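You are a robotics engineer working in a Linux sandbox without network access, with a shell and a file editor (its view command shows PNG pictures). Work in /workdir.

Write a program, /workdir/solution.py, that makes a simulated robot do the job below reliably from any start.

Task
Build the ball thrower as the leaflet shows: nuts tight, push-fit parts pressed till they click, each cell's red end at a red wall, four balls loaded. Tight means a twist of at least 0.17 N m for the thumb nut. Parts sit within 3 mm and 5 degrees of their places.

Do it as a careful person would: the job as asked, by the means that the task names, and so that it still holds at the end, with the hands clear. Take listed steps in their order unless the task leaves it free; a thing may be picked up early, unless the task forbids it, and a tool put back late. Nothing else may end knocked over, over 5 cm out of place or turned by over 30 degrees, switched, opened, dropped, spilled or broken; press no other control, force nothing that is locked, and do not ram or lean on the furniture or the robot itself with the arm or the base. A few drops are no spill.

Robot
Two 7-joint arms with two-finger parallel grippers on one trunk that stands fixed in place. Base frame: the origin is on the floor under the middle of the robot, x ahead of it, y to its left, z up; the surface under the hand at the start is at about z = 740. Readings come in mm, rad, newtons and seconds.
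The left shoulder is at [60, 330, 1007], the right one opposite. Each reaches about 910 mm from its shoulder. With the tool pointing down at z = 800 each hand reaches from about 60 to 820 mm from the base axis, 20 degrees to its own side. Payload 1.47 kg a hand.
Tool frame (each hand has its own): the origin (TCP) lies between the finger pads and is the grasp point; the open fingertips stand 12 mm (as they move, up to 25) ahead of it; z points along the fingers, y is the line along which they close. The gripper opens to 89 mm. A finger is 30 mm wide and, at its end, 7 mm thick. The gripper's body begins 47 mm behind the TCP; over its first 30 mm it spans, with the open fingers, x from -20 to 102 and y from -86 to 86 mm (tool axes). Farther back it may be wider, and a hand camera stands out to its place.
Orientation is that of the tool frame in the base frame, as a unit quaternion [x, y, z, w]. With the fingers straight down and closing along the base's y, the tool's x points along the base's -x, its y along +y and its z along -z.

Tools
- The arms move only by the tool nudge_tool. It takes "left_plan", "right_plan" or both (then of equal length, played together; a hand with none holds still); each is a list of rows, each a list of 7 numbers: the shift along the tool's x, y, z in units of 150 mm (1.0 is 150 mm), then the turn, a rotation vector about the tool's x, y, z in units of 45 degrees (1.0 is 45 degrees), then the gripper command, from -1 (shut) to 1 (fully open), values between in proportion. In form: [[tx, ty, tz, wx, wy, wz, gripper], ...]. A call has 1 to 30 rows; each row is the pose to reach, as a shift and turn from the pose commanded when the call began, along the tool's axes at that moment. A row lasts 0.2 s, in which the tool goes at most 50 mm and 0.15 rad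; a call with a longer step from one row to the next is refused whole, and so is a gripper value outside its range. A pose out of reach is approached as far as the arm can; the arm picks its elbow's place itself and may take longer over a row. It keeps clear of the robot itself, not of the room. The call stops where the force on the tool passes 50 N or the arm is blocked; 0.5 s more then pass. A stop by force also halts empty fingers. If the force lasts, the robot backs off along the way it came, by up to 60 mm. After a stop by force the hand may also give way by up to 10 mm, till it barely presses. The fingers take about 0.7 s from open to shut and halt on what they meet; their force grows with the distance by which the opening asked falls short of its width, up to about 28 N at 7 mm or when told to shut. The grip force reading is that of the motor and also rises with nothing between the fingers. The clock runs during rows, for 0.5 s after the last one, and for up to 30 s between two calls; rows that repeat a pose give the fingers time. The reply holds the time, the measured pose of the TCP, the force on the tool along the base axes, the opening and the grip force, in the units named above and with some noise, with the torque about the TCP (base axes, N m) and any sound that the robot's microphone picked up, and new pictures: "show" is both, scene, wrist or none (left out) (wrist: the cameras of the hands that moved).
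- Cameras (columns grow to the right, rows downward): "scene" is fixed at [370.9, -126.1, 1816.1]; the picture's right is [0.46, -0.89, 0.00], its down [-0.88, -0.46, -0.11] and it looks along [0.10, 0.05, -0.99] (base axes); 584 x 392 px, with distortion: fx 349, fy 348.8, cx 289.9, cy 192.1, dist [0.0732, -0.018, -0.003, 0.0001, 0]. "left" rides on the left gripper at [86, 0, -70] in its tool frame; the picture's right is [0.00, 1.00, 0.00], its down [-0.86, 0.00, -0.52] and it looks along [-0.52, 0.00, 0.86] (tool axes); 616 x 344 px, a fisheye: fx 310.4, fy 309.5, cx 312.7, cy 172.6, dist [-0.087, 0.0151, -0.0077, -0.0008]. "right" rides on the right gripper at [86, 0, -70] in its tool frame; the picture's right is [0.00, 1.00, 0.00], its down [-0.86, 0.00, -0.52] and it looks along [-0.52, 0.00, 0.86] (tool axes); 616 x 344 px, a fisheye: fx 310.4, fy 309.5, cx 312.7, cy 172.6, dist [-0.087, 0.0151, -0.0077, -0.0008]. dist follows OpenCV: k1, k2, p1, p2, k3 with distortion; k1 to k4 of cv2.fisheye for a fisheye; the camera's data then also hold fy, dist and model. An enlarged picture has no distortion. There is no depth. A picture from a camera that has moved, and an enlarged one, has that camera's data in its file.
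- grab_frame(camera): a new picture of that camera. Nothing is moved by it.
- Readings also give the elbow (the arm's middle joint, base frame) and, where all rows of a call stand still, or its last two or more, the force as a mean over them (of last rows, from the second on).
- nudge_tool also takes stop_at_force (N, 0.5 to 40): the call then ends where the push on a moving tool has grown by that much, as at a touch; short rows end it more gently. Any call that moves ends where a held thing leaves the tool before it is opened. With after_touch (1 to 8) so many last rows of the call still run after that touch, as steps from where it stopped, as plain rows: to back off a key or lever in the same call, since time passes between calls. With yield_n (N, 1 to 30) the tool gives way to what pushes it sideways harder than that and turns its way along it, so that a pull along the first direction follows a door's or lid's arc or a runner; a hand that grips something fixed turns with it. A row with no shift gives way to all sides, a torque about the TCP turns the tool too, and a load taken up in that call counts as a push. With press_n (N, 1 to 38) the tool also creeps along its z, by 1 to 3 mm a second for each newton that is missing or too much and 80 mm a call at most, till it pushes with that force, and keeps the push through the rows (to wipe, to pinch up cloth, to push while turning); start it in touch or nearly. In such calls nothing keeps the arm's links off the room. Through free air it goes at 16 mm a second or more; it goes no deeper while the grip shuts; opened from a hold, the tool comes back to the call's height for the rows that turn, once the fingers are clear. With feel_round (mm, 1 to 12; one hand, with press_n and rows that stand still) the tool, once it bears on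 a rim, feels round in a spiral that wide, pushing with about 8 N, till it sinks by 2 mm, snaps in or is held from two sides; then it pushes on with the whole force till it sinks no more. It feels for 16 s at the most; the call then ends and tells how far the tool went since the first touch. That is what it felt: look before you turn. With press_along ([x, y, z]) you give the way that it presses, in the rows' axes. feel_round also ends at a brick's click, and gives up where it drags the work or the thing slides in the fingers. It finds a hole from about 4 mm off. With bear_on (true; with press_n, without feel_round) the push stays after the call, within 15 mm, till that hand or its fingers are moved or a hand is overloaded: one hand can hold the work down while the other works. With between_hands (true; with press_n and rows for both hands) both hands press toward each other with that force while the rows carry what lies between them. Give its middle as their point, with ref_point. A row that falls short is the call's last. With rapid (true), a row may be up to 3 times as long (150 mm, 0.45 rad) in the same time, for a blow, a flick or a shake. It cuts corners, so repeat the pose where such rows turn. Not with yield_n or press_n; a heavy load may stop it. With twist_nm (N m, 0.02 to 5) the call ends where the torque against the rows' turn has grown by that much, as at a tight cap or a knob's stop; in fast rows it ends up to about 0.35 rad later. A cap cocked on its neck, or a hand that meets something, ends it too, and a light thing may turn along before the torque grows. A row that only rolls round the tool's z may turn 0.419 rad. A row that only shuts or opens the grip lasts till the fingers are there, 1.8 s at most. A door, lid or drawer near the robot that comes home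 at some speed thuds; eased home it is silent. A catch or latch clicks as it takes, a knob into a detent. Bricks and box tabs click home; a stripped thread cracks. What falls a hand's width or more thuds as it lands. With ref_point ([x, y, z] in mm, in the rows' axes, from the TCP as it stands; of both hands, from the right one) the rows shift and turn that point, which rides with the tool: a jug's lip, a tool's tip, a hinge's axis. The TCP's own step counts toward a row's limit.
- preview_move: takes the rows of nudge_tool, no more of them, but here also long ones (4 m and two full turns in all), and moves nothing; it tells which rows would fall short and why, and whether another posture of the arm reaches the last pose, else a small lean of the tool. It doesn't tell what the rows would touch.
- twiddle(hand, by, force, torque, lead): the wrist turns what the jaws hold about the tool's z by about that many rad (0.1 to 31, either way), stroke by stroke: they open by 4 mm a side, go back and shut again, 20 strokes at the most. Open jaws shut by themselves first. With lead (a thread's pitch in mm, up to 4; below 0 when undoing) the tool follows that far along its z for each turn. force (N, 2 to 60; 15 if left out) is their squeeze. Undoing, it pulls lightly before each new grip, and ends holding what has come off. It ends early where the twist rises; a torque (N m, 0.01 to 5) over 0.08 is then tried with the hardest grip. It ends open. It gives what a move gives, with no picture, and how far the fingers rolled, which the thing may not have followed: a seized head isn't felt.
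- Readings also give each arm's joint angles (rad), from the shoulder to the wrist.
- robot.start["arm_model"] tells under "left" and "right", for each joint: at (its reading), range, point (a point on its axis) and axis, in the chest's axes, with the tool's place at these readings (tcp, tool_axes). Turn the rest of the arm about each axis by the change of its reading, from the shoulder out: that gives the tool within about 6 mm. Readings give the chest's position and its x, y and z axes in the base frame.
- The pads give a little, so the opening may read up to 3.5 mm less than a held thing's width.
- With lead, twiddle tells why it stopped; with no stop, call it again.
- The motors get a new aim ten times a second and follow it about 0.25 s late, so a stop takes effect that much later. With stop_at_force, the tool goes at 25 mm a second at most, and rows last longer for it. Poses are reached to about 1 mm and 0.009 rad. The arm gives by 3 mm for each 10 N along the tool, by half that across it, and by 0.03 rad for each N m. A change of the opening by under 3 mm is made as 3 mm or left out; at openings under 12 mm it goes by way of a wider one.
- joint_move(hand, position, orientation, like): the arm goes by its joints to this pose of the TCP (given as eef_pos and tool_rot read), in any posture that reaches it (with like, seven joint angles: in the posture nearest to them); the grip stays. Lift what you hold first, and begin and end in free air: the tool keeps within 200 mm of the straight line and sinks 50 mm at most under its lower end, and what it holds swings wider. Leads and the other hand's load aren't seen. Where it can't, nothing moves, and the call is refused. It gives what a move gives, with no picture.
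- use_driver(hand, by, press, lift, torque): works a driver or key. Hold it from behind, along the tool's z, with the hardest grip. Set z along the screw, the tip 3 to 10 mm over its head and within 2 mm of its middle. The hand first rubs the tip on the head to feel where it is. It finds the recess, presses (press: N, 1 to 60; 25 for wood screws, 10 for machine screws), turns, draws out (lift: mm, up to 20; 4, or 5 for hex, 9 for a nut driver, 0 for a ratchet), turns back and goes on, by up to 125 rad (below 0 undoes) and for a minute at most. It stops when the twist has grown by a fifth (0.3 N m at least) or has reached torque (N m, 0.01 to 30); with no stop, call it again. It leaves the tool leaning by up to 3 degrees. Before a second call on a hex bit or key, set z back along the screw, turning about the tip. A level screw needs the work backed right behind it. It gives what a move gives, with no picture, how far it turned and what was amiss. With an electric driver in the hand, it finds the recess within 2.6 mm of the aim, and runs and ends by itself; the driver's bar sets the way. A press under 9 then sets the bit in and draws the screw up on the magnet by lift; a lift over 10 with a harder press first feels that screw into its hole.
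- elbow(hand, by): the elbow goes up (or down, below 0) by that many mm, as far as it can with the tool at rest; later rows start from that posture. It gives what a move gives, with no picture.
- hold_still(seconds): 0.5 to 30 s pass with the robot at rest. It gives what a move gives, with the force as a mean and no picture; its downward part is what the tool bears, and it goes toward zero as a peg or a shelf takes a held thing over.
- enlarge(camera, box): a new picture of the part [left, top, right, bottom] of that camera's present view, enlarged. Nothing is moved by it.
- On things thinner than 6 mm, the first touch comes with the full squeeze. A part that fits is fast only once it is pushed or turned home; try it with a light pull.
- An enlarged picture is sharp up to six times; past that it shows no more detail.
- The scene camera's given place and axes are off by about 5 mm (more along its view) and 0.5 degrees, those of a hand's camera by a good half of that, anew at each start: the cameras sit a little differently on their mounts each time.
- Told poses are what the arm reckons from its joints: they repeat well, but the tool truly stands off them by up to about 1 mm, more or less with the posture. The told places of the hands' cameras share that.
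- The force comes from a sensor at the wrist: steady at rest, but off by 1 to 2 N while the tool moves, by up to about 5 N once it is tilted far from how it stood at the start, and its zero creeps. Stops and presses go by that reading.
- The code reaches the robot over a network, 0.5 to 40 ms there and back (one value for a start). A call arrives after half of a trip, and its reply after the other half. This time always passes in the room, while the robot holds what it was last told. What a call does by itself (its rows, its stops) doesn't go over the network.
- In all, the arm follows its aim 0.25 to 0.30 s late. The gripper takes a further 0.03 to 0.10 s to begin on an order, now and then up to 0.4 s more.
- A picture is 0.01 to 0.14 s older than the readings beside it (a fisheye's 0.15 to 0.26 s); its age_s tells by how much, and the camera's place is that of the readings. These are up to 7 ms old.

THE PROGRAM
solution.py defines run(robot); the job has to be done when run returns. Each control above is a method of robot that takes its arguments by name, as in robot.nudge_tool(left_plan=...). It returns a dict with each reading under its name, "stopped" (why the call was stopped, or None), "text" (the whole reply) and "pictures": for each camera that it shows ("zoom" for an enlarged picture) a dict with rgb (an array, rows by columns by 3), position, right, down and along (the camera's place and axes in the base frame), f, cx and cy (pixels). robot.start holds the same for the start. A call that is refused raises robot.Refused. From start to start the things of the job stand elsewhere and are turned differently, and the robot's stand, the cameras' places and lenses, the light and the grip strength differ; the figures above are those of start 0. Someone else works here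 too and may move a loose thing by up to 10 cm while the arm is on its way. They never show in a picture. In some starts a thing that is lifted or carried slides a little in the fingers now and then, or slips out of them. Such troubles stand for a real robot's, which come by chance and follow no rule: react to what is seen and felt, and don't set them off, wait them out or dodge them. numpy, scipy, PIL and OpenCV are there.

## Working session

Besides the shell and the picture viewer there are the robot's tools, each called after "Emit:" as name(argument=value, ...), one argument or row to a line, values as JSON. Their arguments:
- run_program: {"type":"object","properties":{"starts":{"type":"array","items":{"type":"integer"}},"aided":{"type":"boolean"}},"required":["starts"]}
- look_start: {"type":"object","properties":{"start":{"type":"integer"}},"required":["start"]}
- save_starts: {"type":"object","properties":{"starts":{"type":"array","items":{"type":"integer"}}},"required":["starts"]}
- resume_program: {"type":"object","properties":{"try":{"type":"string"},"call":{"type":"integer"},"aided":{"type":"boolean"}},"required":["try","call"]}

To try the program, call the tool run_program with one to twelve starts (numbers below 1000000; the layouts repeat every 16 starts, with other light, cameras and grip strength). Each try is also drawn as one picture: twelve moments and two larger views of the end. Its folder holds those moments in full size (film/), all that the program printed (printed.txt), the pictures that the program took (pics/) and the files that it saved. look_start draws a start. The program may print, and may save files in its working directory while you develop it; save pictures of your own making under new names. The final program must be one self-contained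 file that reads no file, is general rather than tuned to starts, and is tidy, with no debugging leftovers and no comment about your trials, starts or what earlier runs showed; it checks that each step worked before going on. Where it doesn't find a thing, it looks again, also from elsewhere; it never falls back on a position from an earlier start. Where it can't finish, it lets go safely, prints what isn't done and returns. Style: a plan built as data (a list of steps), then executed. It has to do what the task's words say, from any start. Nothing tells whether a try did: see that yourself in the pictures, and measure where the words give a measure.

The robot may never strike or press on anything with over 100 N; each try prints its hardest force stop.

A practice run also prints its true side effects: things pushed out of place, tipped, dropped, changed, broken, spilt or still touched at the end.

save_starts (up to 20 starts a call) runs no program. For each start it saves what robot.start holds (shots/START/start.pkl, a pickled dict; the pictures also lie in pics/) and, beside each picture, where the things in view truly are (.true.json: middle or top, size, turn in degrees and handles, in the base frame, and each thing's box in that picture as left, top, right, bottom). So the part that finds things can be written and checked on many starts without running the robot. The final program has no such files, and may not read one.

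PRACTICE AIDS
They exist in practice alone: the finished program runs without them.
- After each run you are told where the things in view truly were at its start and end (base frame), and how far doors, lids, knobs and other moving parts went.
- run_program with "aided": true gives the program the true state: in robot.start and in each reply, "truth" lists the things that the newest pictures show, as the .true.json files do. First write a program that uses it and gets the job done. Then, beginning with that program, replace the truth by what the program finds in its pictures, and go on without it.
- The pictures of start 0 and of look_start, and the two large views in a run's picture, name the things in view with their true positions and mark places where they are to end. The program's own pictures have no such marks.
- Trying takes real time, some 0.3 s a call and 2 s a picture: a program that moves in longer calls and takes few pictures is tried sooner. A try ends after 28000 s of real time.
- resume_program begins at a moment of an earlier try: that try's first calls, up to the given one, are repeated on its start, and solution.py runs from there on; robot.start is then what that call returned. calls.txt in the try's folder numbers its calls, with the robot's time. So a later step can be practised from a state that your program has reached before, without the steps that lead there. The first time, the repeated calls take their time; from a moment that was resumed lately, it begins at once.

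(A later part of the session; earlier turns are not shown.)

View /tmp/o.png

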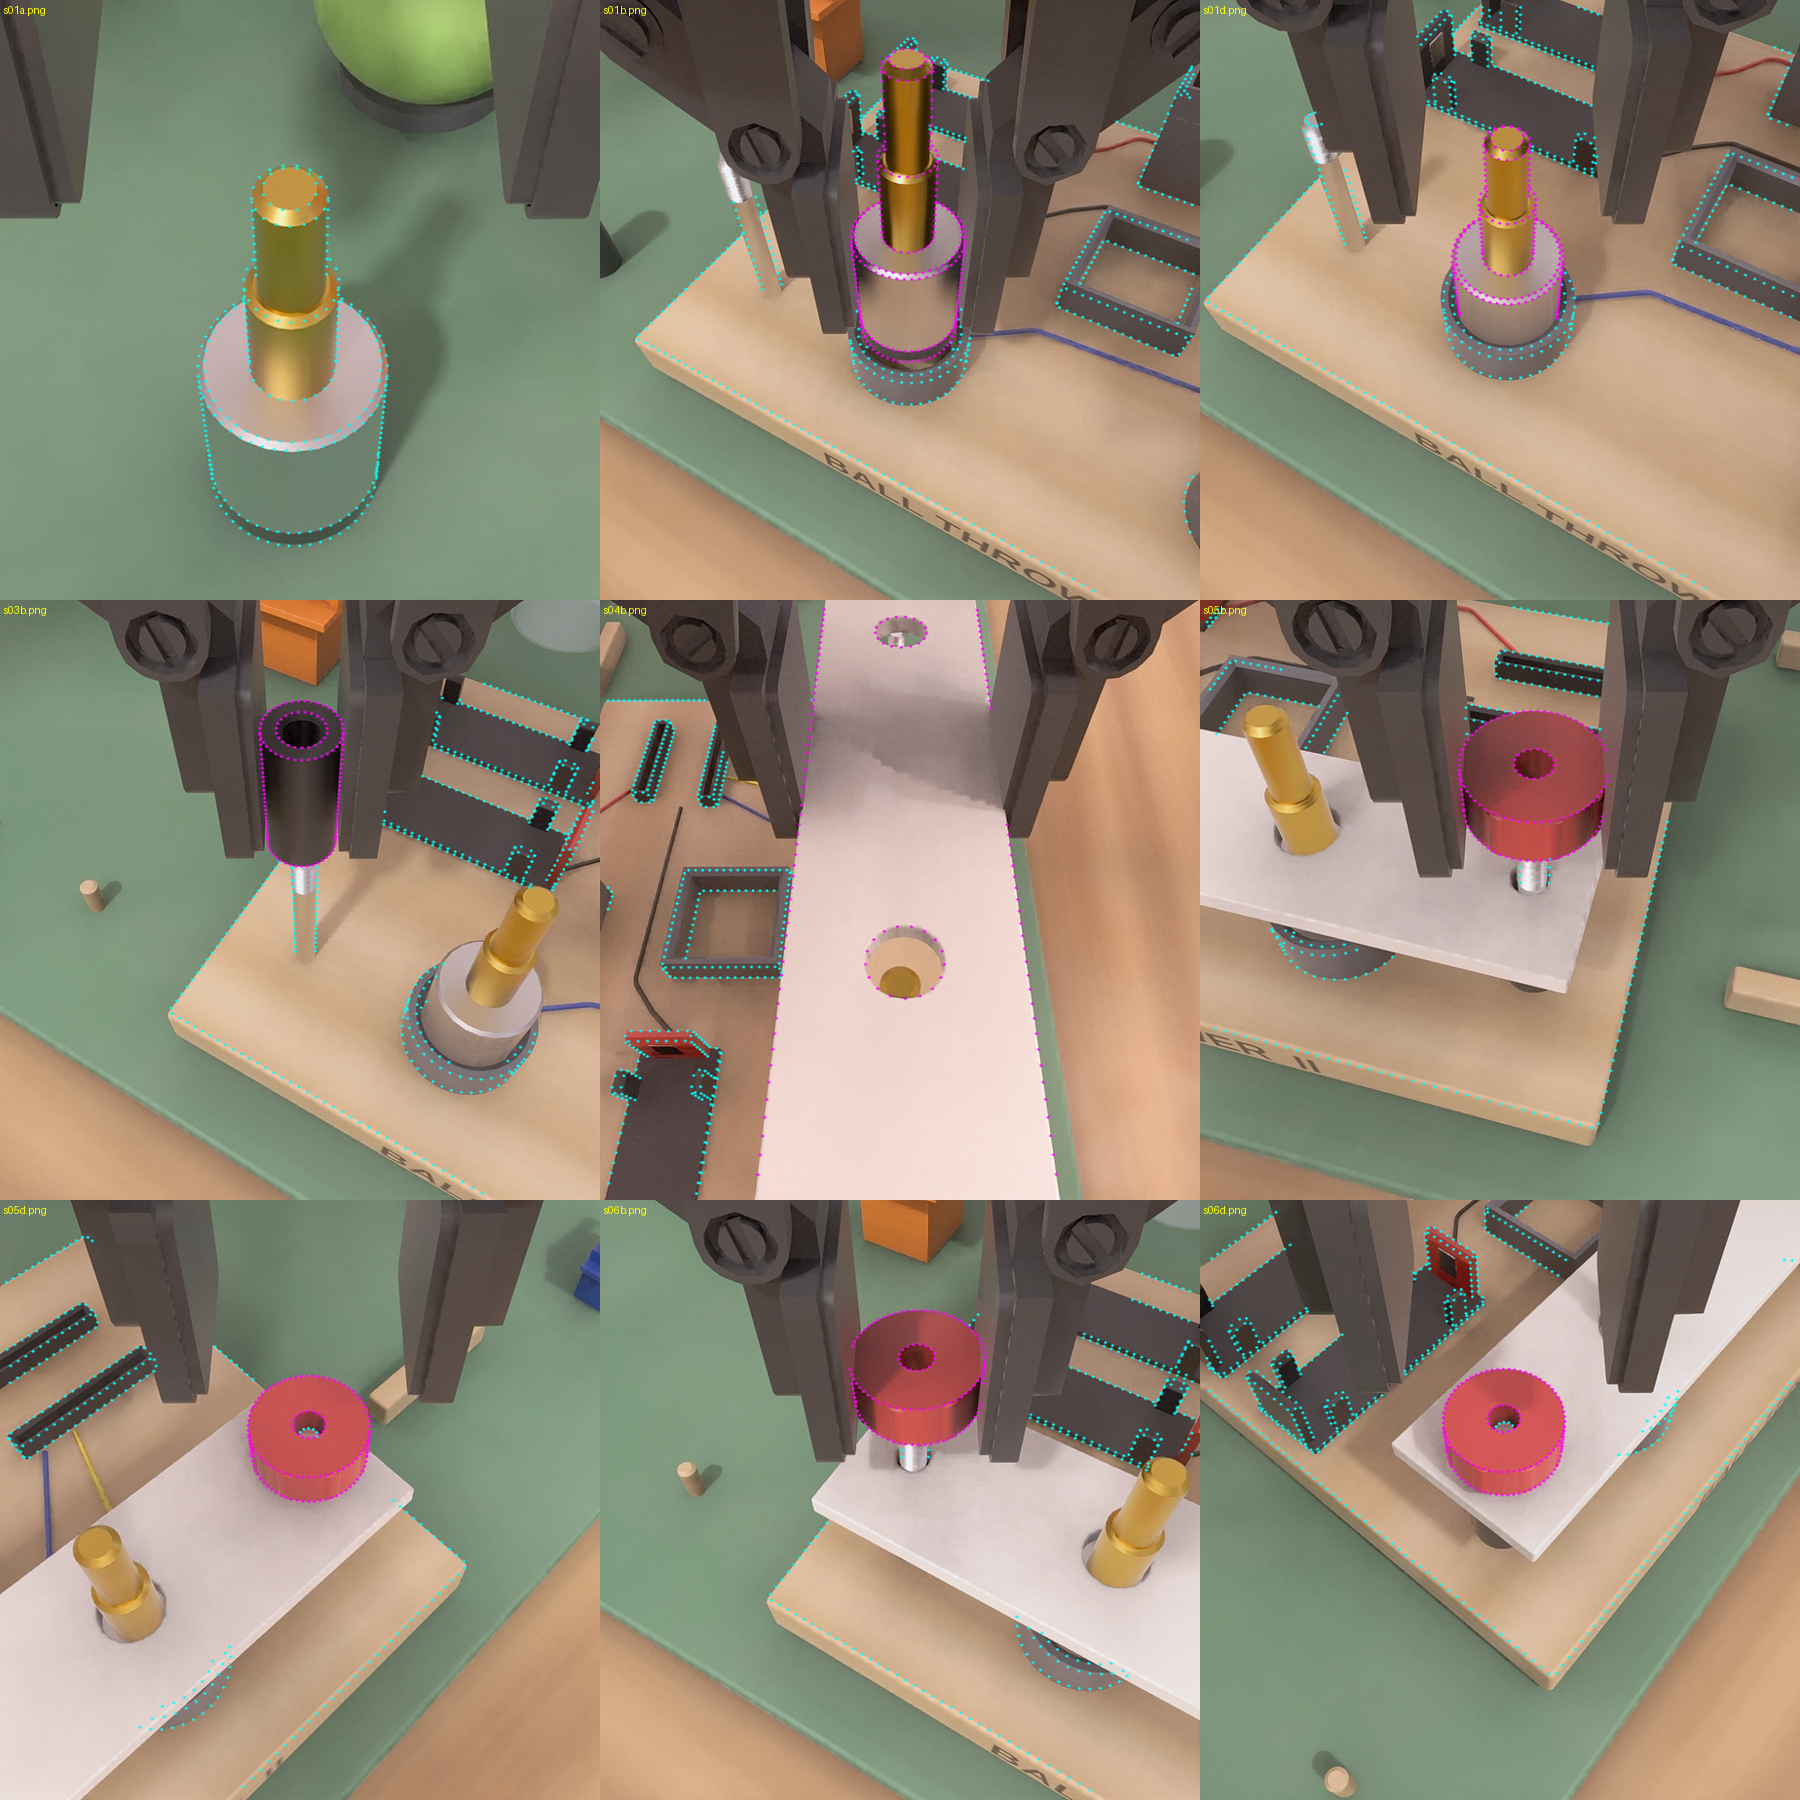

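```bash
cd /workdir/dev; cat m_parts.py m_base.py m_base2.py old_edges.py
```

```text
from measure import *
O=Pose((513.66,-47.26,748),turn(Z,-88.33))
def put(s,d,R=np.eye(3),z=0): return [(s.done(),O*Pose((d.x,d.y,z),turn(Z,getattr(d,'yaw',0))@R))]
def servo(D):
    d=A(D); s=Shape(1.2)
    s.box(-d.l,d.l,-d.w,d.w,0,d.h,0).box(-d.tl,-d.l,-d.w,d.w,d.t0,d.t1,0).box(d.l,d.tl,-d.w,d.w,d.t0,d.t1,0)
    s.lathe([(d.r,d.h),(d.r,d.h2)],0,(d.ox,0)).lathe([(d.r2,d.h2),(d.r2,d.h3)],0,(d.ox,0)).box(d.ox+3,d.al,-d.aw,d.aw,d.a0,d.h3,0)
    return put(s,d)
def board(D):
    d=A(D); s=Shape(1.2)
    s.box(-d.l,d.l,-d.w,d.w,d.p0,d.p1,0).box(-d.l1,d.l1,d.hi,d.ho,0,d.p0,0,'sb').box(-d.l2,d.l2,-d.ho,-d.hi,0,d.p0,0,'sb')
    for i in range(5): 
        x=d.f0+i*d.fp; s.box(x,x+d.ft,-d.fw,d.fw,d.p1,d.fz,0,'ts')
    s.box(d.f0,d.f0+4*d.fp+d.ft,-d.fw,d.fw,d.p1,d.fz-2,0,'b')
    s.box(d.px-d.pw,d.px+d.pw,-d.pw,d.pw,d.p1,d.pz,0).lathe([(d.sr,d.pz),(d.sr,d.sz-1),(d.st,d.sz)],0,(d.px,0),rims=(1,2))
    return put(s,d)
def knob(D):
    d=A(D); return put(Shape(1.2).lathe([(d.r,0),(d.r,d.h-1),(d.rt,d.h)],0,rims=(0,2)),d)
def cell(D):
    d=A(D); return put(Shape(1.2).lathe([(d.r,-d.l),(d.r,d.b)],0).lathe([(d.r,d.b),(d.r,d.l2)],0,rims=(1,)).circle(d.m,-d.l-0.2),d,turn(Y,90),d.z)
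def wheel(D):
    d=A(D); return put(Shape(1.5).lathe([(d.r0,0),(d.r,d.c),(d.r,d.h-d.c),(d.r0,d.h)],0,rims=(0,1,2,3)).circle(d.ro,d.h).circle(d.ri,d.h).circle(d.hub,d.hz).circle(d.bore,d.hz),d)
def motor(D):
    d=A(D); return put(Shape(1.2).lathe([(d.r,0),(d.r,d.b),(d.r,d.h-0.7),(d.rt,d.h)],0).lathe([(d.r2,d.h),(d.r2,d.h2-1),(d.r2t,d.h2)],0).lathe([(d.r3,d.h2),(d.r3,d.h3-1.2),(d.r3t,d.h3)],0),d)
def spacer(D):
    d=A(D); return put(Shape(1.).lathe([(d.r,0),(d.r,d.h)],0,bore=3).circle(d.c,d.h).circle(d.b,d.bz),d)
def nut(D):
    d=A(D); return put(Shape(1.).lathe([(d.r,d.z0),(d.r,d.h)],0,bore=3).circle(d.b,d.h),d)
def ball(D):
    d=A(D); return put(Shape(1.5).sphere(d.r,0),d,z=d.z)
def feeder(D):
    d=A(D); s=Shape(1.5)
    s.box(-d.f,d.f,-d.f,d.f,0,d.z0,0,'sb').box(-d.w,d.w,d.y0,d.y1,d.z0,d.z1,0)
    s.box(-d.w,-d.wi,d.ya,d.y1,d.z1,d.z2,0,'ts').box(d.wi,d.w,d.ya,d.y1,d.z1,d.z2,0,'ts').box(-d.wi,d.wi,d.y1-3,d.y1,d.z1,d.b0,0,'t').box(-d.wi,d.wi,d.y1-3,d.y1,d.b1,d.z2,0,'tb')
    s.lathe([(d.r,d.z2),(d.r,d.h)],0,(0,d.oy),bore=d.ri).circle(d.rc,d.h,(0,d.oy)).circle(d.ri,d.lz,(0,d.oy))
    return put(s,d)
def tube(D):
    d=A(D); return put(Shape(2).lathe([(d.r,0),(d.r,d.z1)],0,rims=(0,),clear=True).lathe([(d.r1,d.z1),(d.r2,d.h)],0,bore=23).circle(d.r3,d.h).circle(d.r4,d.z1),d)
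def plate(D):
    d=A(D); s=Shape(2).box(-d.l,d.l,-d.w,d.w,d.z0,d.z1,0)
    for sg in (-1,1): s.circle(d.r1,d.z1,(sg*d.x1,0)).circle(d.r2,d.z1,(sg*d.x2,0))
    return put(s,d)
J=dict(
servo=(servo,dict(x=245,y=-55,yaw=0,l=11.4,w=6.1,h=22.5,tl=16,t0=16,t1=18.5,r=5.8,h2=27,ox=-5.6,r2=3.5,h3=31.5,al=18,aw=2.3,a0=29.5),['007_start0/r?_servo']),
board=(board,dict(x=255,y=15,yaw=0,l=23,w=15,p0=8,p1=9.5,l1=19,l2=21.5,hi=12,ho=14.5,f0=-22,fp=3.2,ft=1,fw=14,fz=24,px=10,pw=6.5,pz=16.5,sr=3,sz=30.5,st=2),['007_start0/r?_board']),
knob=(knob,dict(x=255,y=75,r=9.6,h=17,rt=8.5),['007_start0/r?_knob']),
cell=(cell,dict(x=330,y=1,z=9.2,yaw=0,r=9.1,l=32.5,l2=32.5,b=21,m=5),['007_start0/r?_cell']),
wheel=(wheel,dict(x=244,y=155,r0=25,r=28,c=2.5,h=22,ro=20.5,ri=19,hub=8,hz=22,bore=4.8),['007_start0/r?_wheel']),
motor=(motor,dict(x=-170,y=5,r=12,b=3,h=31,rt=11.3,r2=5.5,h2=50,r2t=4.5,r3=4,h3=67,r3t=2.8),['007_start0/l?_motor']),
spacer=(spacer,dict(x=-170,y=-60,r=7.5,h=31,c=4.7,b=3.4,bz=29.7),['007_start0/l?_spacer']),
nut=(nut,dict(x=-290,y=-56,r=12.3,z0=4,h=15,b=3.2),['007_start0/l?_nut']),
ball=(ball,dict(x=-251,y=84,z=20,r=20),['007_start0/l?_ball']),
feeder=(feeder,dict(x=-175,y=85,yaw=0,f=15,z0=35.8,w=24.6,y0=-29,y1=24.6,z1=39,wi=21.5,ya=-17.5,z2=82,b0=49.5,b1=63,r=26.6,h=98,oy=0,ri=23.4,rc=24.3,lz=88),['007_start0/l?_feeder','006_start0/l?_z3']),
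tube=(tube,dict(x=-90,y=163,r=23,z1=97,r1=23.5,r2=29,h=116,r3=27,r4=21.5),['007_start0/l?_tube']),
plate=(plate,dict(x=170,y=35,yaw=90,l=109,w=21,z0=10,z1=15,r1=6.7,r2=4,x1=47.5,x2=96),['006_start0/p?_z?']))
HE={'r':[1.31,-0.6,0.71,-0.1/57.3,0.09/57.3,0.03/57.3]}
if __name__=='__main__':
  ims=[]
  for n in sys.argv[1:]:
    f,D,pats=J[n]; vs=sum((views('/workdir/runs/'+p+'.pkl') for p in pats),[]); print('==',n,len(vs))
    prior={}
    hand='l' if '/l' in pats[0] else 'r'
    try: he=HE.get(hand) or pickle.load(open('he_l.pk','rb'))
    except Exception: he=None
    if he is not None:
        for i in range(6): D['he%d'%i]=he[i]; prior['he%d'%i]=0
    cams={k+str(i) for k in [v.key for v in vs]+['he'] for i in range(6)}
    bundle(vs,f,D,prior,sched=(4,3,3,2),free={'x','y','yaw'})
    th=bundle(vs,f,D,prior,sched=(4,3,3,2.5,2,2,1.5,1.5,1.2,1,0.7,0.7,0.5,0.5,0.4) if n in('tube',) else (2,2,1.5,1.5,1.2,1,0.7,0.7,0.5,0.5,0.4))
    pickle.dump(D,open(f'D_{n}.pk','wb'))
    ims+=[draw(v,th)[::-1,::-1] for v in vs[1:5]]
  sheet(ims,4,'/tmp/m.png',440)
from measure import *
def base(D):
    d=A(D); s=Shape(2.5); t=d.top
    s.box(-d.L,d.L,-d.W,d.W,d.bot,t,0,'t')
    for sg in(-1,1):
        s.lathe([(d.cr,t),(d.cr,d.cz)],0,(sg*d.cx,d.cy),bore=d.cb).circle(d.cc,d.cz,(sg*d.cx,d.cy)).circle(d.cb,t,(sg*d.cx,d.cy))
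        s.lathe([(d.sr,t),(d.sr,d.sz-1.2),(d.st,d.sz)],0,(sg*d.sx,d.cy),rims=(2,))
    s.pocket(-d.qx,d.qx,d.qy-d.qw,d.qy+d.qw,t,d.qz,3,0).rectangle(-d.qx+d.qc,d.qx-d.qc,d.qy-d.qw+d.qc,d.qy+d.qw-d.qc,d.qz).rectangle(-d.qx+d.qi,d.qx-d.qi,d.qy-d.qw+d.qi,d.qy+d.qw-d.qi,t)
    s.pocket(d.px-d.pl,d.px+d.pl,d.py-d.pw,d.py+d.pw,t,d.pz,2.5,0).rectangle(d.px-d.pl+d.pc,d.px+d.pl-d.pc,d.py-d.pw+d.pc,d.py+d.pw-d.pc,d.pz)
    s.box(d.h1x-d.h1l,d.h1x+d.h1l,d.h1y-d.hw,d.h1y+d.hw,t,d.hz,0).box(d.h2x-d.h2l,d.h2x+d.h2l,d.h2y-d.hw,d.h2y+d.hw,t,d.hz,0)
    for y in (d.y1,d.y2):
        s.box(d.f0,d.f1,y-d.fw,y+d.fw,t,d.fz,0,'tb').box(d.r0,d.r1,y-d.rw,y+d.rw,d.fz,d.rz,0,'ts').box(d.k0,d.k1,y-d.rw,y+d.rw,d.fz,d.rz,0,'ts')
        for x in (d.c0,d.c1):
            for sg in (-1,1):
                a,b=sorted((y+sg*d.ci,y+sg*d.co)); s.box(x-d.cl,x+d.cl,a,b,d.fz,d.clz,0,'ts')
    return [(s.done(),Pose((d.x,d.y,d.z),turn(Z,d.yaw)))]
D=dict(x=514,y=-47,z=748,yaw=-88,top=18,bot=3,L=120,W=85,cr=16.2,cz=30,cx=48,cy=-50,cb=12.5,cc=13.8,sr=3,sz=65,st=1.8,sx=96,qx=18.3,qy=6.5,qw=18.3,qz=27,qc=2,qi=3,
 px=0,pl=14.2,py=61.5,pw=8.8,pz=52,pc=1.5,h1x=78,h1l=21,h1y=51,h2x=78,h2l=23.5,h2y=25,hw=2.9,hz=24,y1=56,y2=16,f0=-114,f1=-42,fw=11.7,fz=19.5,r0=-44.5,r1=-42,rw=9.3,rz=36.5,k0=-114,k1=-111.5,c0=-102,c1=-53,ci=9.5,co=11.5,cl=3,clz=31)
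prior=dict(top=0,bot=0)
if __name__=='__main__':
    vs=views('/workdir/runs/005_start0/b?_z*.pkl')
    cams={k+str(i) for k in [v.key for v in vs]+['he'] for i in range(6)}
    bundle(vs,base,D,prior,sched=(5,4,3,3,2,2,1.5),free={'x','y','z','yaw'}|cams)
    th=bundle(vs,base,D,prior,sched=(1.5,1.2,1,0.7,0.7,0.5,0.5,0.35))
    pickle.dump(D,open('/workdir/dev/D_base.pk','wb'))
    sheet([draw(v,th)[::-1,::-1] for v in vs[6:12]],3,'/tmp/m.png')
from m_base import *
D=pickle.load(open('D_base.pk','rb'))
for k in D:
    if k not in('x','y','z','yaw','top','bot') and not k.startswith(('he','/')): D[k]=D[k]/1.0052 if not k.endswith('z') else 18+(D[k]-18)/1.0052
D.update(sx=96,y1=56,y2=16,cy=-50,px=0,h1x=78,h2x=78)
prior.update(sx=0,y1=0,y2=0,cy=0,px=0,h1x=0,h2x=0)
vs=views('/workdir/runs/005_start0/b?_z*.pkl')
th=bundle(vs,base,D,prior,sched=(1,0.7,0.7,0.5,0.5,0.35,0.35))
pickle.dump(D,open('/workdir/dev/D_base2.pk','wb'))
def nearest_edges(view, pixels, normals, reach, sigma):
    """For each point the offset (px) of the likeliest edge along its normal, and a weight for it."""
    offsets, sharp = view.steps(pixels, normals, reach, sigma)
    mid = sharp[:, 1:-1]
    peak = (mid >= sharp[:, :-2]) & (mid > sharp[:, 2:])
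    merit = peak * np.minimum(mid, 0.15) * np.exp(-0.5 * (offsets[1:-1] / (0.6 * reach)) ** 2)
    rows, best = np.arange(len(pixels)), merit.argmax(1) + 1
    a, b, c = (sharp[rows, best + k] for k in (-1, 0, 1))
    fine = np.clip(0.5 * (a - c) / (a - 2 * b + c - 1e-9), -0.5, 0.5)
    weight = np.clip((b - 0.012) / 0.06, 0, 1) * (merit.max(1) > 0)
    return offsets[best] + fine * (offsets[1] - offsets[0]), weight
```

```bash
cd /workdir && ls && wc -l src/*.py dev/*.py && cat build.sh && cat src/00_head.py src/10_geometry.py src/20_shape.py
```

```text
build.sh
dev
pics
runs
shots
solution.py
src
start0
   10 src/00_head.py
   58 src/10_geometry.py
  149 src/20_shape.py
  127 src/25_parts.py
   27 src/27_kinds.py
   65 src/30_view.py
   77 src/32_fit.py
  151 src/40_arm.py
   36 src/50_bench.py
   99 src/60_work.py
   37 dev/colours.py
    3 dev/core.py
   18 dev/leaf.py
   56 dev/lib0.py
   12 dev/loc.py
   26 dev/m_base.py
    9 dev/m_base2.py
   18 dev/m_fing.py
   72 dev/m_parts.py
   72 dev/measure.py
    6 dev/mkresume.py
   13 dev/old_edges.py
   22 dev/ortho.py
    8 dev/reach.py
    7 dev/sh.py
   10 dev/t1.py
   11 dev/t2.py
   15 dev/t3.py
   12 dev/t4.py
   21 dev/t5.py
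   11 dev/t6.py
   10 dev/t7.py
   10 dev/t8.py
   21 dev/tri.py
   22 dev/viz.py
    8 dev/x1.py
   73 dev/x2.py
   44 dev/x_common.py
 1446 total
#!/bin/bash
cd /workdir; cat src/[0-9]*.py "$@" | python3 -c "import sys; print(sys.stdin.read().rstrip())" > solution.py; python3 -c "import ast;ast.parse(open('solution.py').read())"; wc -l solution.py
"""Builds the ball thrower as its leaflet shows."""
import functools
import itertools
from dataclasses import dataclass, field

import cv2
import numpy as np
from scipy.spatial.transform import Rotation


# ---------------------------------------------------------------- geometry

X, Y, Z = np.eye(3)


def unit(v):
    return v / (np.linalg.norm(v, axis=-1, keepdims=True) + 1e-12)


def turn(axis, degrees):
    return Rotation.from_rotvec(np.asarray(axis, float) * np.radians(degrees)).as_matrix()


def angle_between(a, b):
    return float(np.degrees(np.arccos(np.clip(unit(a) @ unit(b), -1, 1))))


def wrap(degrees, period=360.0):
    return (degrees + period / 2) % period - period / 2


class Pose:
    """A frame: its origin p (mm) and its axes, the columns of R."""

    def __init__(self, p=(0, 0, 0), R=np.eye(3)):
        self.p, self.R = np.array(p, float), np.array(R, float)

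    def __mul__(self, other):
        return Pose(self(other.p), self.R @ other.R)

    def __call__(self, points):
        return np.asarray(points, float) @ self.R.T + self.p

    def inverse(self):
        return Pose(-self.R.T @ self.p, self.R.T)

    def shifted(self, by):
        return Pose(self.p + by, self.R)

    def changed(self, six, about):
        """Shifted by six[:3] and turned by six[3:] (rad) about a point, in the outer axes."""
        R = cv2.Rodrigues(np.asarray(six[3:], float))[0]
        return Pose(R @ (self.p - about) + about + six[:3], R @ self.R)

    def blend(self, other, share):
        spin = Rotation.from_matrix(self.R.T @ other.R).as_rotvec()
        return Pose(self.p + share * (other.p - self.p), self.R @ Rotation.from_rotvec(share * spin).as_matrix())

    def gap(self, other):
        """The distance (mm) and the angle (degrees) to another frame."""
        cosine = (np.trace(self.R.T @ other.R) - 1) / 2
        return float(np.linalg.norm(self.p - other.p)), float(np.degrees(np.arccos(np.clip(cosine, -1, 1))))

    @property
    def heading(self):
        return float(np.degrees(np.arctan2(self.R[1, 0], self.R[0, 0])))


# ---------------------------------------------------------------- shapes

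class Shape:
    """A part as boxes and turned bodies: its edges, its coloured skin and the room that it fills."""

    def __init__(self, step=2.0):
        self.step = step
        self.edges, self.skin, self.cones, self.boxes, self.tubes, self.balls = [], [], [], [], [], []

    def count(self, length, least=1):
        return max(least, int(length / self.step + 0.4137))

    def line(self, a, b):
        a, b = np.array(a, float), np.array(b, float)
        n = self.count(np.linalg.norm(b - a))
        points = a + np.outer((np.arange(n) + 0.5) / n, b - a)
        self.edges.append(np.hstack([points, np.tile(unit(b - a), (n, 1))]))
        return self

    def rectangle(self, x0, x1, y0, y1, z):
        corners = [(x0, y0, z), (x1, y0, z), (x1, y1, z), (x0, y1, z)]
        for a, b in zip(corners, corners[1:] + corners[:1]):
            self.line(a, b)
        return self

    def spokes(self, radius):
        n = self.count(2 * np.pi * radius, 12)
        a = (np.arange(n) + 0.5) * 2 * np.pi / n
        return np.stack([np.cos(a), np.sin(a), 0 * a], 1)

    def circle(self, radius, z, at=(0, 0)):
        out = self.spokes(radius)
        self.edges.append(np.hstack([out * radius + [*at, z], np.cross(Z, out)]))
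        return self

    def cover(self, points, normals, colour):
        self.skin.append((points, np.broadcast_to(normals, points.shape), colour))

    def box(self, x0, x1, y0, y1, z0, z1, colour, edges="tsb"):
        """edges: which of the top, side and bottom edges can be seen."""
        low, high = np.array([x0, y0, z0], float), np.array([x1, y1, z1], float)
        if "t" in edges:
            self.rectangle(x0, x1, y0, y1, z1)
        if "b" in edges:
            self.rectangle(x0, x1, y0, y1, z0)
        if "s" in edges:
            for x, y in itertools.product((x0, x1), (y0, y1)):
                self.line((x, y, z0), (x, y, z1))
        ticks = []
        for a, b in zip(low, high):
            n = self.count(b - a)
            ticks.append(a + (b - a) * (np.arange(n) + 0.5) / n)
        for axis, (sign, level) in itertools.product(range(3), ((-1, low), (1, high))):
            face = [[level[i]] if i == axis else ticks[i] for i in range(3)]
            self.cover(np.stack(np.meshgrid(*face), -1).reshape(-1, 3), sign * np.eye(3)[axis], colour)
        self.boxes.append((low, high))
        return self

    def pocket(self, x0, x1, y0, y1, z0, z1, wall, colour):
        """Four walls round a hollow."""
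        self.box(x0, x0 + wall, y0, y1, z0, z1, colour, "").box(x1 - wall, x1, y0, y1, z0, z1, colour, "")
        self.box(x0, x1, y0, y0 + wall, z0, z1, colour, "").box(x0, x1, y1 - wall, y1, z0, z1, colour, "")
        for x, y in itertools.product((x0, x1), (y0, y1)):
            self.line((x, y, z0), (x, y, z1))
        return self.rectangle(x0, x1, y0, y1, z0).rectangle(x0, x1, y0, y1, z1)

    def lathe(self, outline, colour, at=(0, 0), bore=0.0, rims=None, clear=False):
        """A turned body. outline: (radius, z) from the bottom up; rims: which of its corners show as edges."""
        outline, centre = np.array(outline, float), np.array([*at, 0.0])
        for i in range(len(outline)) if rims is None else rims:
            self.circle(*outline[i], at)
        path = np.vstack([(bore, outline[0, 1]), outline, (bore, outline[-1, 1])])
        for a, b in zip(path, path[1:]):
            n = self.count(np.linalg.norm(b - a))
            nr, nz = unit(np.array([b[1] - a[1], a[0] - b[0]]))
            for radius, z in a + np.outer((np.arange(n) + 0.5) / n, b - a):
                out = self.spokes(radius)
                self.cover(centre + out * radius + z * Z, out * nr + nz * Z, colour)
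                if b[1] - a[1] > 1.6:
                    self.cones.append((*at, z, radius, (b[0] - a[0]) / (b[1] - a[1])))
        for a, b in zip(outline, outline[1:]):
            cuts = np.linspace(a, b, int(abs(b[0] - a[0]) / 1.5) + 2)
            for (r0, z0), (r1, z1) in zip(cuts, cuts[1:]):
                self.tubes.append((*at, z0, z1, min(r0, r1), bore, clear))
        return self

    def sphere(self, radius, colour):
        a = np.linspace(0.1, np.pi - 0.1, 13)
        self.lathe(np.stack([radius * np.sin(a), -radius * np.cos(a)], 1), colour, rims=())
        self.cones = []
        self.balls.append(radius)
        return self

    def done(self):
        self.edges = np.vstack(self.edges) if self.edges else np.zeros((0, 6))
        self.cones = np.array(self.cones).reshape(-1, 5)
        self.points = np.vstack([s[0] for s in self.skin])
        self.normals = np.vstack([s[1] for s in self.skin])
        self.colours = np.concatenate([np.full(len(s[0]), s[2]) for s in self.skin])
        self.boxes, self.tubes = np.array(self.boxes).reshape(-1, 2, 3), np.array(self.tubes).reshape(-1, 7)
        self.low, self.high = self.points.min(0), self.points.max(0)
        self.middle, self.radius = (self.low + self.high) / 2, np.linalg.norm(self.high - self.low) / 2
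        return self

    def distance(self, points):
        """How far each of the points (in the shape's frame) is from the solid; below 0 inside it."""
        q = points[:, None]
        x, y, z0, z1, radius, bore, _ = self.tubes.T
        r = np.hypot(q[..., 0] - x, q[..., 1] - y)
        off_tubes = np.stack([np.maximum(r - radius, np.where(bore > 0, bore - r, -radius)),
                              np.maximum(z0 - q[..., 2], q[..., 2] - z1)], -1)
        off_boxes = np.maximum(self.boxes[:, 0] - q, q - self.boxes[:, 1])
        return np.hstack([np.linalg.norm(np.maximum(off, 0), axis=-1) + np.minimum(off.max(-1), 0)
                          for off in (off_tubes, off_boxes)]).min(1)

    def hides(self, points, eye, play=0.15):
        """Which of the points (in the shape's frame) it hides from the eye."""
        q, way = points[:, None], (eye - points)[:, None] + 1e-9
        a, b = (self.boxes[:, 0] + play - q) / way, (self.boxes[:, 1] - play - q) / way
        gone = (np.maximum(np.minimum(a, b).max(-1), 0) < np.minimum(np.maximum(a, b).min(-1), 1)).any(1)
        x, y, z0, z1, radius, bore, clear = self.tubes.T
        a, b = (z0 + play / 3 - q[..., 2]) / way[..., 2], (z1 - play / 3 - q[..., 2]) / way[..., 2]
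        first, last = np.maximum(np.minimum(a, b), 0), np.minimum(np.maximum(a, b), 1)
        dx, dy, wx, wy = q[..., 0] - x, q[..., 1] - y, way[..., 0], way[..., 1]
        closest = np.clip(-(dx * wx + dy * wy) / (wx * wx + wy * wy), first, last)
        least, r0, r1 = (np.hypot(dx + t * wx, dy + t * wy) for t in (closest, first, last))
        return gone | ((first < last) & (least < radius - play) & (np.maximum(r0, r1) > bore + play) & (clear == 0)).any(1)

    def outline(self, eye):
        """Points and tangents of the edges and of the round bodies' contours, and which of them exist."""
        found, real = [self.edges], [np.ones(len(self.edges), bool)]
        x, y, z, radius, slope = self.cones.T
        cosine = (radius + slope * (eye[2] - z)) / (np.hypot(eye[0] - x, eye[1] - y) + 1e-6)
        for side in (-1, 1):
            a = np.arctan2(eye[1] - y, eye[0] - x) + side * np.arccos(np.clip(cosine, -1, 1))
            out = np.stack([np.cos(a), np.sin(a), 0 * a], 1)
            found.append(np.hstack([self.cones[:, :3] + out * radius[:, None], unit(out * slope[:, None] + Z)]))
            real.append(abs(cosine) < 0.98)
        for radius in self.balls:
            far, way = np.linalg.norm(eye), unit(eye)
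            across = unit(np.cross(way, [0.6, 0.8, 0.0]))
            out = self.spokes(radius) @ np.array([across, np.cross(way, across), way])
            ring = way * radius ** 2 / far + out * radius * np.sqrt(1 - (radius / far) ** 2)
            found.append(np.hstack([ring, np.cross(way, out)]))
            real.append(np.ones(len(out), bool))
        found = np.vstack(found)
        return found[:, :3], found[:, 3:], np.concatenate(real)
```

```bash
cd /workdir && cat src/25_parts.py src/27_kinds.py
```

```text
# ---------------------------------------------------------------- the kit's shapes (mm)
# Each has its origin under its middle. The base's x runs along the clamp plate, its y to the back.

ANY, WOOD, GREY, DARK, WHITE, RED, ORANGE, YELLOW, LIME, TEAL, BLUE, MAT = range(12)
DECK = 18.0


def base_shape():
    s = Shape(2.5).box(-119.3, 119.3, -84.5, 84.5, 3, DECK, WOOD, "t")
    for side in (-1, 1):
        cup = (side * 47.5, -50)
        s.lathe([(16, DECK), (16, 29.2)], GREY, cup, bore=12.6).circle(13.7, 29.2, cup).circle(12.6, DECK, cup)
        s.lathe([(2.9, DECK), (2.9, 63.9), (2, 65.1)], ANY, (side * 96, -50), rims=(2,))
    s.pocket(-18.45, 18.45, -12.45, 24.45, DECK, 26.55, 3.2, GREY).rectangle(-15.25, 15.25, -9.25, 21.25, DECK)
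    s.pocket(-14.25, 14.25, 52.5, 70.55, DECK, 51.5, 2.5, GREY).rectangle(-12.7, 12.7, 54, 69, 51.5)
    s.box(57.3, 98.7, 48.2, 54.2, DECK, 23.85, DARK).box(54.85, 101.15, 21.8, 27.8, DECK, 23.85, DARK)
    for y in (16, 56):
        s.box(-114, -42, y - 12, y + 12, DECK, 19.55, DARK, "tb")
        s.box(-114.1, -111.2, y - 9, y + 9, 19.55, 36.8, DARK, "ts").box(-44.7, -41.9, y - 9, y + 9, 19.55, 36.8, RED, "ts")
        for x, (a, b) in itertools.product((-102, -54), ((-12, -9.6), (9.6, 12))):
            s.box(x - 3, x + 3, y + a, y + b, 19.55, 30.8, DARK, "ts")
    return s.done()


def motor_shape():
    s = Shape(1.5).lathe([(12, 0), (12, 4.6)], DARK).lathe([(12, 4.6), (12, 29.9), (11.2, 30.6)], ANY, rims=(1, 2))
    s.lathe([(5.45, 30.6), (5.45, 49), (4.2, 50)], YELLOW, rims=(0, 1))
    return s.lathe([(4, 50), (4, 65.2), (2.8, 66.3)], YELLOW, rims=(1, 2)).done()


def spacer_shape():
    return Shape(1.2).lathe([(7.4, 0), (7.4, 30.9)], DARK, bore=3.3).circle(4.5, 30.9).circle(4.5, 0).done()


def plate_shape():
    s = Shape(2.5).box(-109, 109, -21, 21, 0.3, 4.7, WHITE)
    for side, z in itertools.product((-1, 1), (0.3, 4.7)):
        s.circle(6.8, z, (side * 47.5, 0)).circle(3.8, z, (side * 96, 0))
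    return s.done()


def nut_shape():
    s = Shape(1.2).lathe([(7.5, 0), (7.5, 4.4)], ANY, bore=3.2, rims=(0,))
    return s.lathe([(12.35, 4.4), (12.35, 14.4)], RED, bore=3.2).circle(3.3, 14.4).done()


def wheel_shape():
    s = Shape(2).lathe([(25.8, 0), (28, 2.7), (28, 18.9), (25.8, 21.6)], DARK, bore=20.8, rims=(1, 2, 3))
    s.lathe([(20.8, 0), (20.8, 21.6)], YELLOW, bore=4.2)
    return s.circle(19.35, 21.6).circle(8, 21.8).circle(5.45, 21.8).done()


def cell_shape():
    """Its z runs along it, from its middle to the red end."""
    s = Shape(1.5).lathe([(9.15, -32.1), (9.15, 21)], TEAL).lathe([(9.15, 21), (9.15, 31.55)], RED, rims=(1,))
    return s.circle(5.05, -32.3).done()


def board_shape():
    s = Shape(1.5).box(-23, 23, -15, 15, 8.2, 9.6, RED)
    s.box(-19.1, 19.1, 11.8, 14.5, 0, 8.2, DARK, "sb").box(-21.55, 21.55, -14.5, -11.8, 0, 8.2, DARK, "sb")
    s.box(-22, -8, -14, 14, 9.6, 21.6, DARK).box(3.55, 16.45, -6.45, 6.45, 9.6, 17.6, ANY)
    return s.lathe([(3, 17.6), (3, 29.4), (2, 30.4)], ANY, (10, 0), rims=(1, 2)).done()


def knob_shape():
    return Shape(1.2).lathe([(9.55, 0), (9.55, 15.9), (8.4, 17)], WHITE).done()


def servo_shape():
    s = Shape(1.2).box(-11.5, 11.5, -6, 6, 0, 22, BLUE)
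    s.box(-16, -11.5, -6, 6, 16, 17.8, BLUE).box(11.5, 16, -6, 6, 16, 17.8, BLUE)
    s.lathe([(5.8, 22), (5.8, 26.2)], BLUE, (-5.5, 0)).lathe([(3.5, 26.2), (3.5, 30.7)], WHITE, (-5.5, 0))
    return s.box(-2.5, 18.5, -2.5, 2.5, 29.2, 30.6, WHITE, "t").done()


def feeder_shape():
    s = Shape(2.5).box(-14.9, 14.9, -14.9, 14.9, 0, 35.9, ORANGE, "sb").box(-24.7, 24.7, -27.7, 24.55, 35.9, 38.4, ORANGE)
    s.box(-24.7, -21.3, -17.7, 24.55, 38.4, 82.1, ORANGE, "ts").box(21.3, 24.7, -17.7, 24.55, 38.4, 82.1, ORANGE, "ts")
    s.box(-21.3, 21.3, 21.5, 24.55, 38.4, 49.5, ORANGE, "t").box(-21.3, 21.3, 21.5, 24.55, 63.1, 82.1, ORANGE, "tb")
    s.lathe([(26.65, 82.1), (26.65, 88)], ORANGE, bore=21, rims=(0,))
    return s.lathe([(26.65, 88), (26.65, 98)], ORANGE, bore=23.6, rims=(1,)).circle(25.1, 98).circle(23.6, 88).done()


def tube_shape():
    s = Shape(2.5).lathe([(23.3, 0), (23.3, 98)], ANY, bore=21.3, rims=(0,), clear=True)
    return s.lathe([(24.15, 98), (28.6, 117.9)], BLUE, bore=21.3).circle(21.2, 98).done()


def ball_shape():
    """Its origin is its middle."""
    return Shape(2).sphere(19.85, LIME).done()


def finger_reach(opening):
    """How far the fingertips stand ahead of the TCP at that opening."""
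    return np.sqrt(55 ** 2 - (opening / 2 - 8.9) ** 2) - 30


@functools.lru_cache(maxsize=None)
def hand_shape(opening, whole=True):
    """The gripper in the tool frame: its fingers, and if whole also the links, the body and the camera."""
    s, tip, half = Shape(3 if whole else 1.2), finger_reach(opening), opening / 2
    knee = 86 - 0.36 * (89 - opening)
    for side in (-1, 1):
        def piece(width, y0, y1, z0, z1):
            s.box(-width, width, *sorted((side * y0, side * y1)), z0, z1, DARK, "")

        piece(15.6, half + 0.1, half + 6.5, tip - 37, tip - 0.6)
        piece(8, half + 6.5, half + 13.5, tip - 37, tip - 8)
        piece(13, half + 3, half + 18, tip - 60, tip - 37)
        if whole:
            piece(10, half + 18, half + 27, tip - 70, tip - 47)
            piece(10, half + 27, half + 37, tip - 75, tip - 55)
            piece(8, 40, knee, tip - 90, tip - 62)
        s.line((-15, side * half, tip - 33), (-15, side * half, tip - 3))
        s.line((-13, side * half, tip - 0.6), (13, side * half, tip - 0.6))
        for y in (1.85, 6.6):
            s.line((16.45, side * (half + y), tip - 35), (16.45, side * (half + y), tip - 4))
        s.line((15.3, side * (half + 2), tip - 0.45), (15.3, side * (half + 6.4), tip - 0.45))
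    if whole:
        s.step = 6
        s.box(-21, 31, -51, 51, -80, -45, WHITE, "").box(-55, 38, -51, 51, -160, -78, WHITE, "")
        s.box(73, 111, -16, 16, -100, -61, DARK, "").box(38, 80, -7, 7, -125, -88, DARK, "")
    return s.done()


@dataclass(eq=False)
class Kind:
    """A kind of part. The pads close along its y, width apart, on the point grip; their tips pass it by one of depths."""
    name: str
    shape: Shape
    colour: int
    width: float = 0
    grip: tuple = (0, 0, 0)
    depths: tuple = (0,)
    period: float = 0     # the turn about its z after which it looks the same; 0 if it is round


BASE = Kind("base", base_shape(), WOOD, period=360)
MOTOR = Kind("motor", motor_shape(), YELLOW, 24, (0, 0, 22), (8, 5, 2))
SPACER = Kind("spacer", spacer_shape(), DARK, 14.8, (0, 0, 22), (10, 5))
PLATE = Kind("clamp plate", plate_shape(), WHITE, 42, (0, 0, 2.5), (7, 4), 180)
NUT = Kind("thumb nut", nut_shape(), RED, 24.7, (0, 0, 9.4), (6, 3, 1))
WHEEL = Kind("flywheel", wheel_shape(), YELLOW, 56, (0, 0, 10.8), (7.5, 4, 1))
CELL = Kind("cell", cell_shape(), TEAL, 18.3, (0, 0, 0), (6, 3, 1))
BOARD = Kind("control board", board_shape(), RED, 30, (0, 0, 9), (2,), 360)
KNOB = Kind("knob", knob_shape(), WHITE, 19.1, (0, 0, 11), (6, 3))
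SERVO = Kind("servo", servo_shape(), BLUE, 12, (-2, 0, 21), (3.5, 1), 360)
FEEDER = Kind("feeder", feeder_shape(), ORANGE, 53.3, (0, 0, 90), (10, 6), 360)
TUBE = Kind("tube", tube_shape(), BLUE, 57.2, (0, 0, 116), (14, 10))
BALL = Kind("ball", ball_shape(), LIME, 39.7, (0, 0, 0), (8, 5))
```

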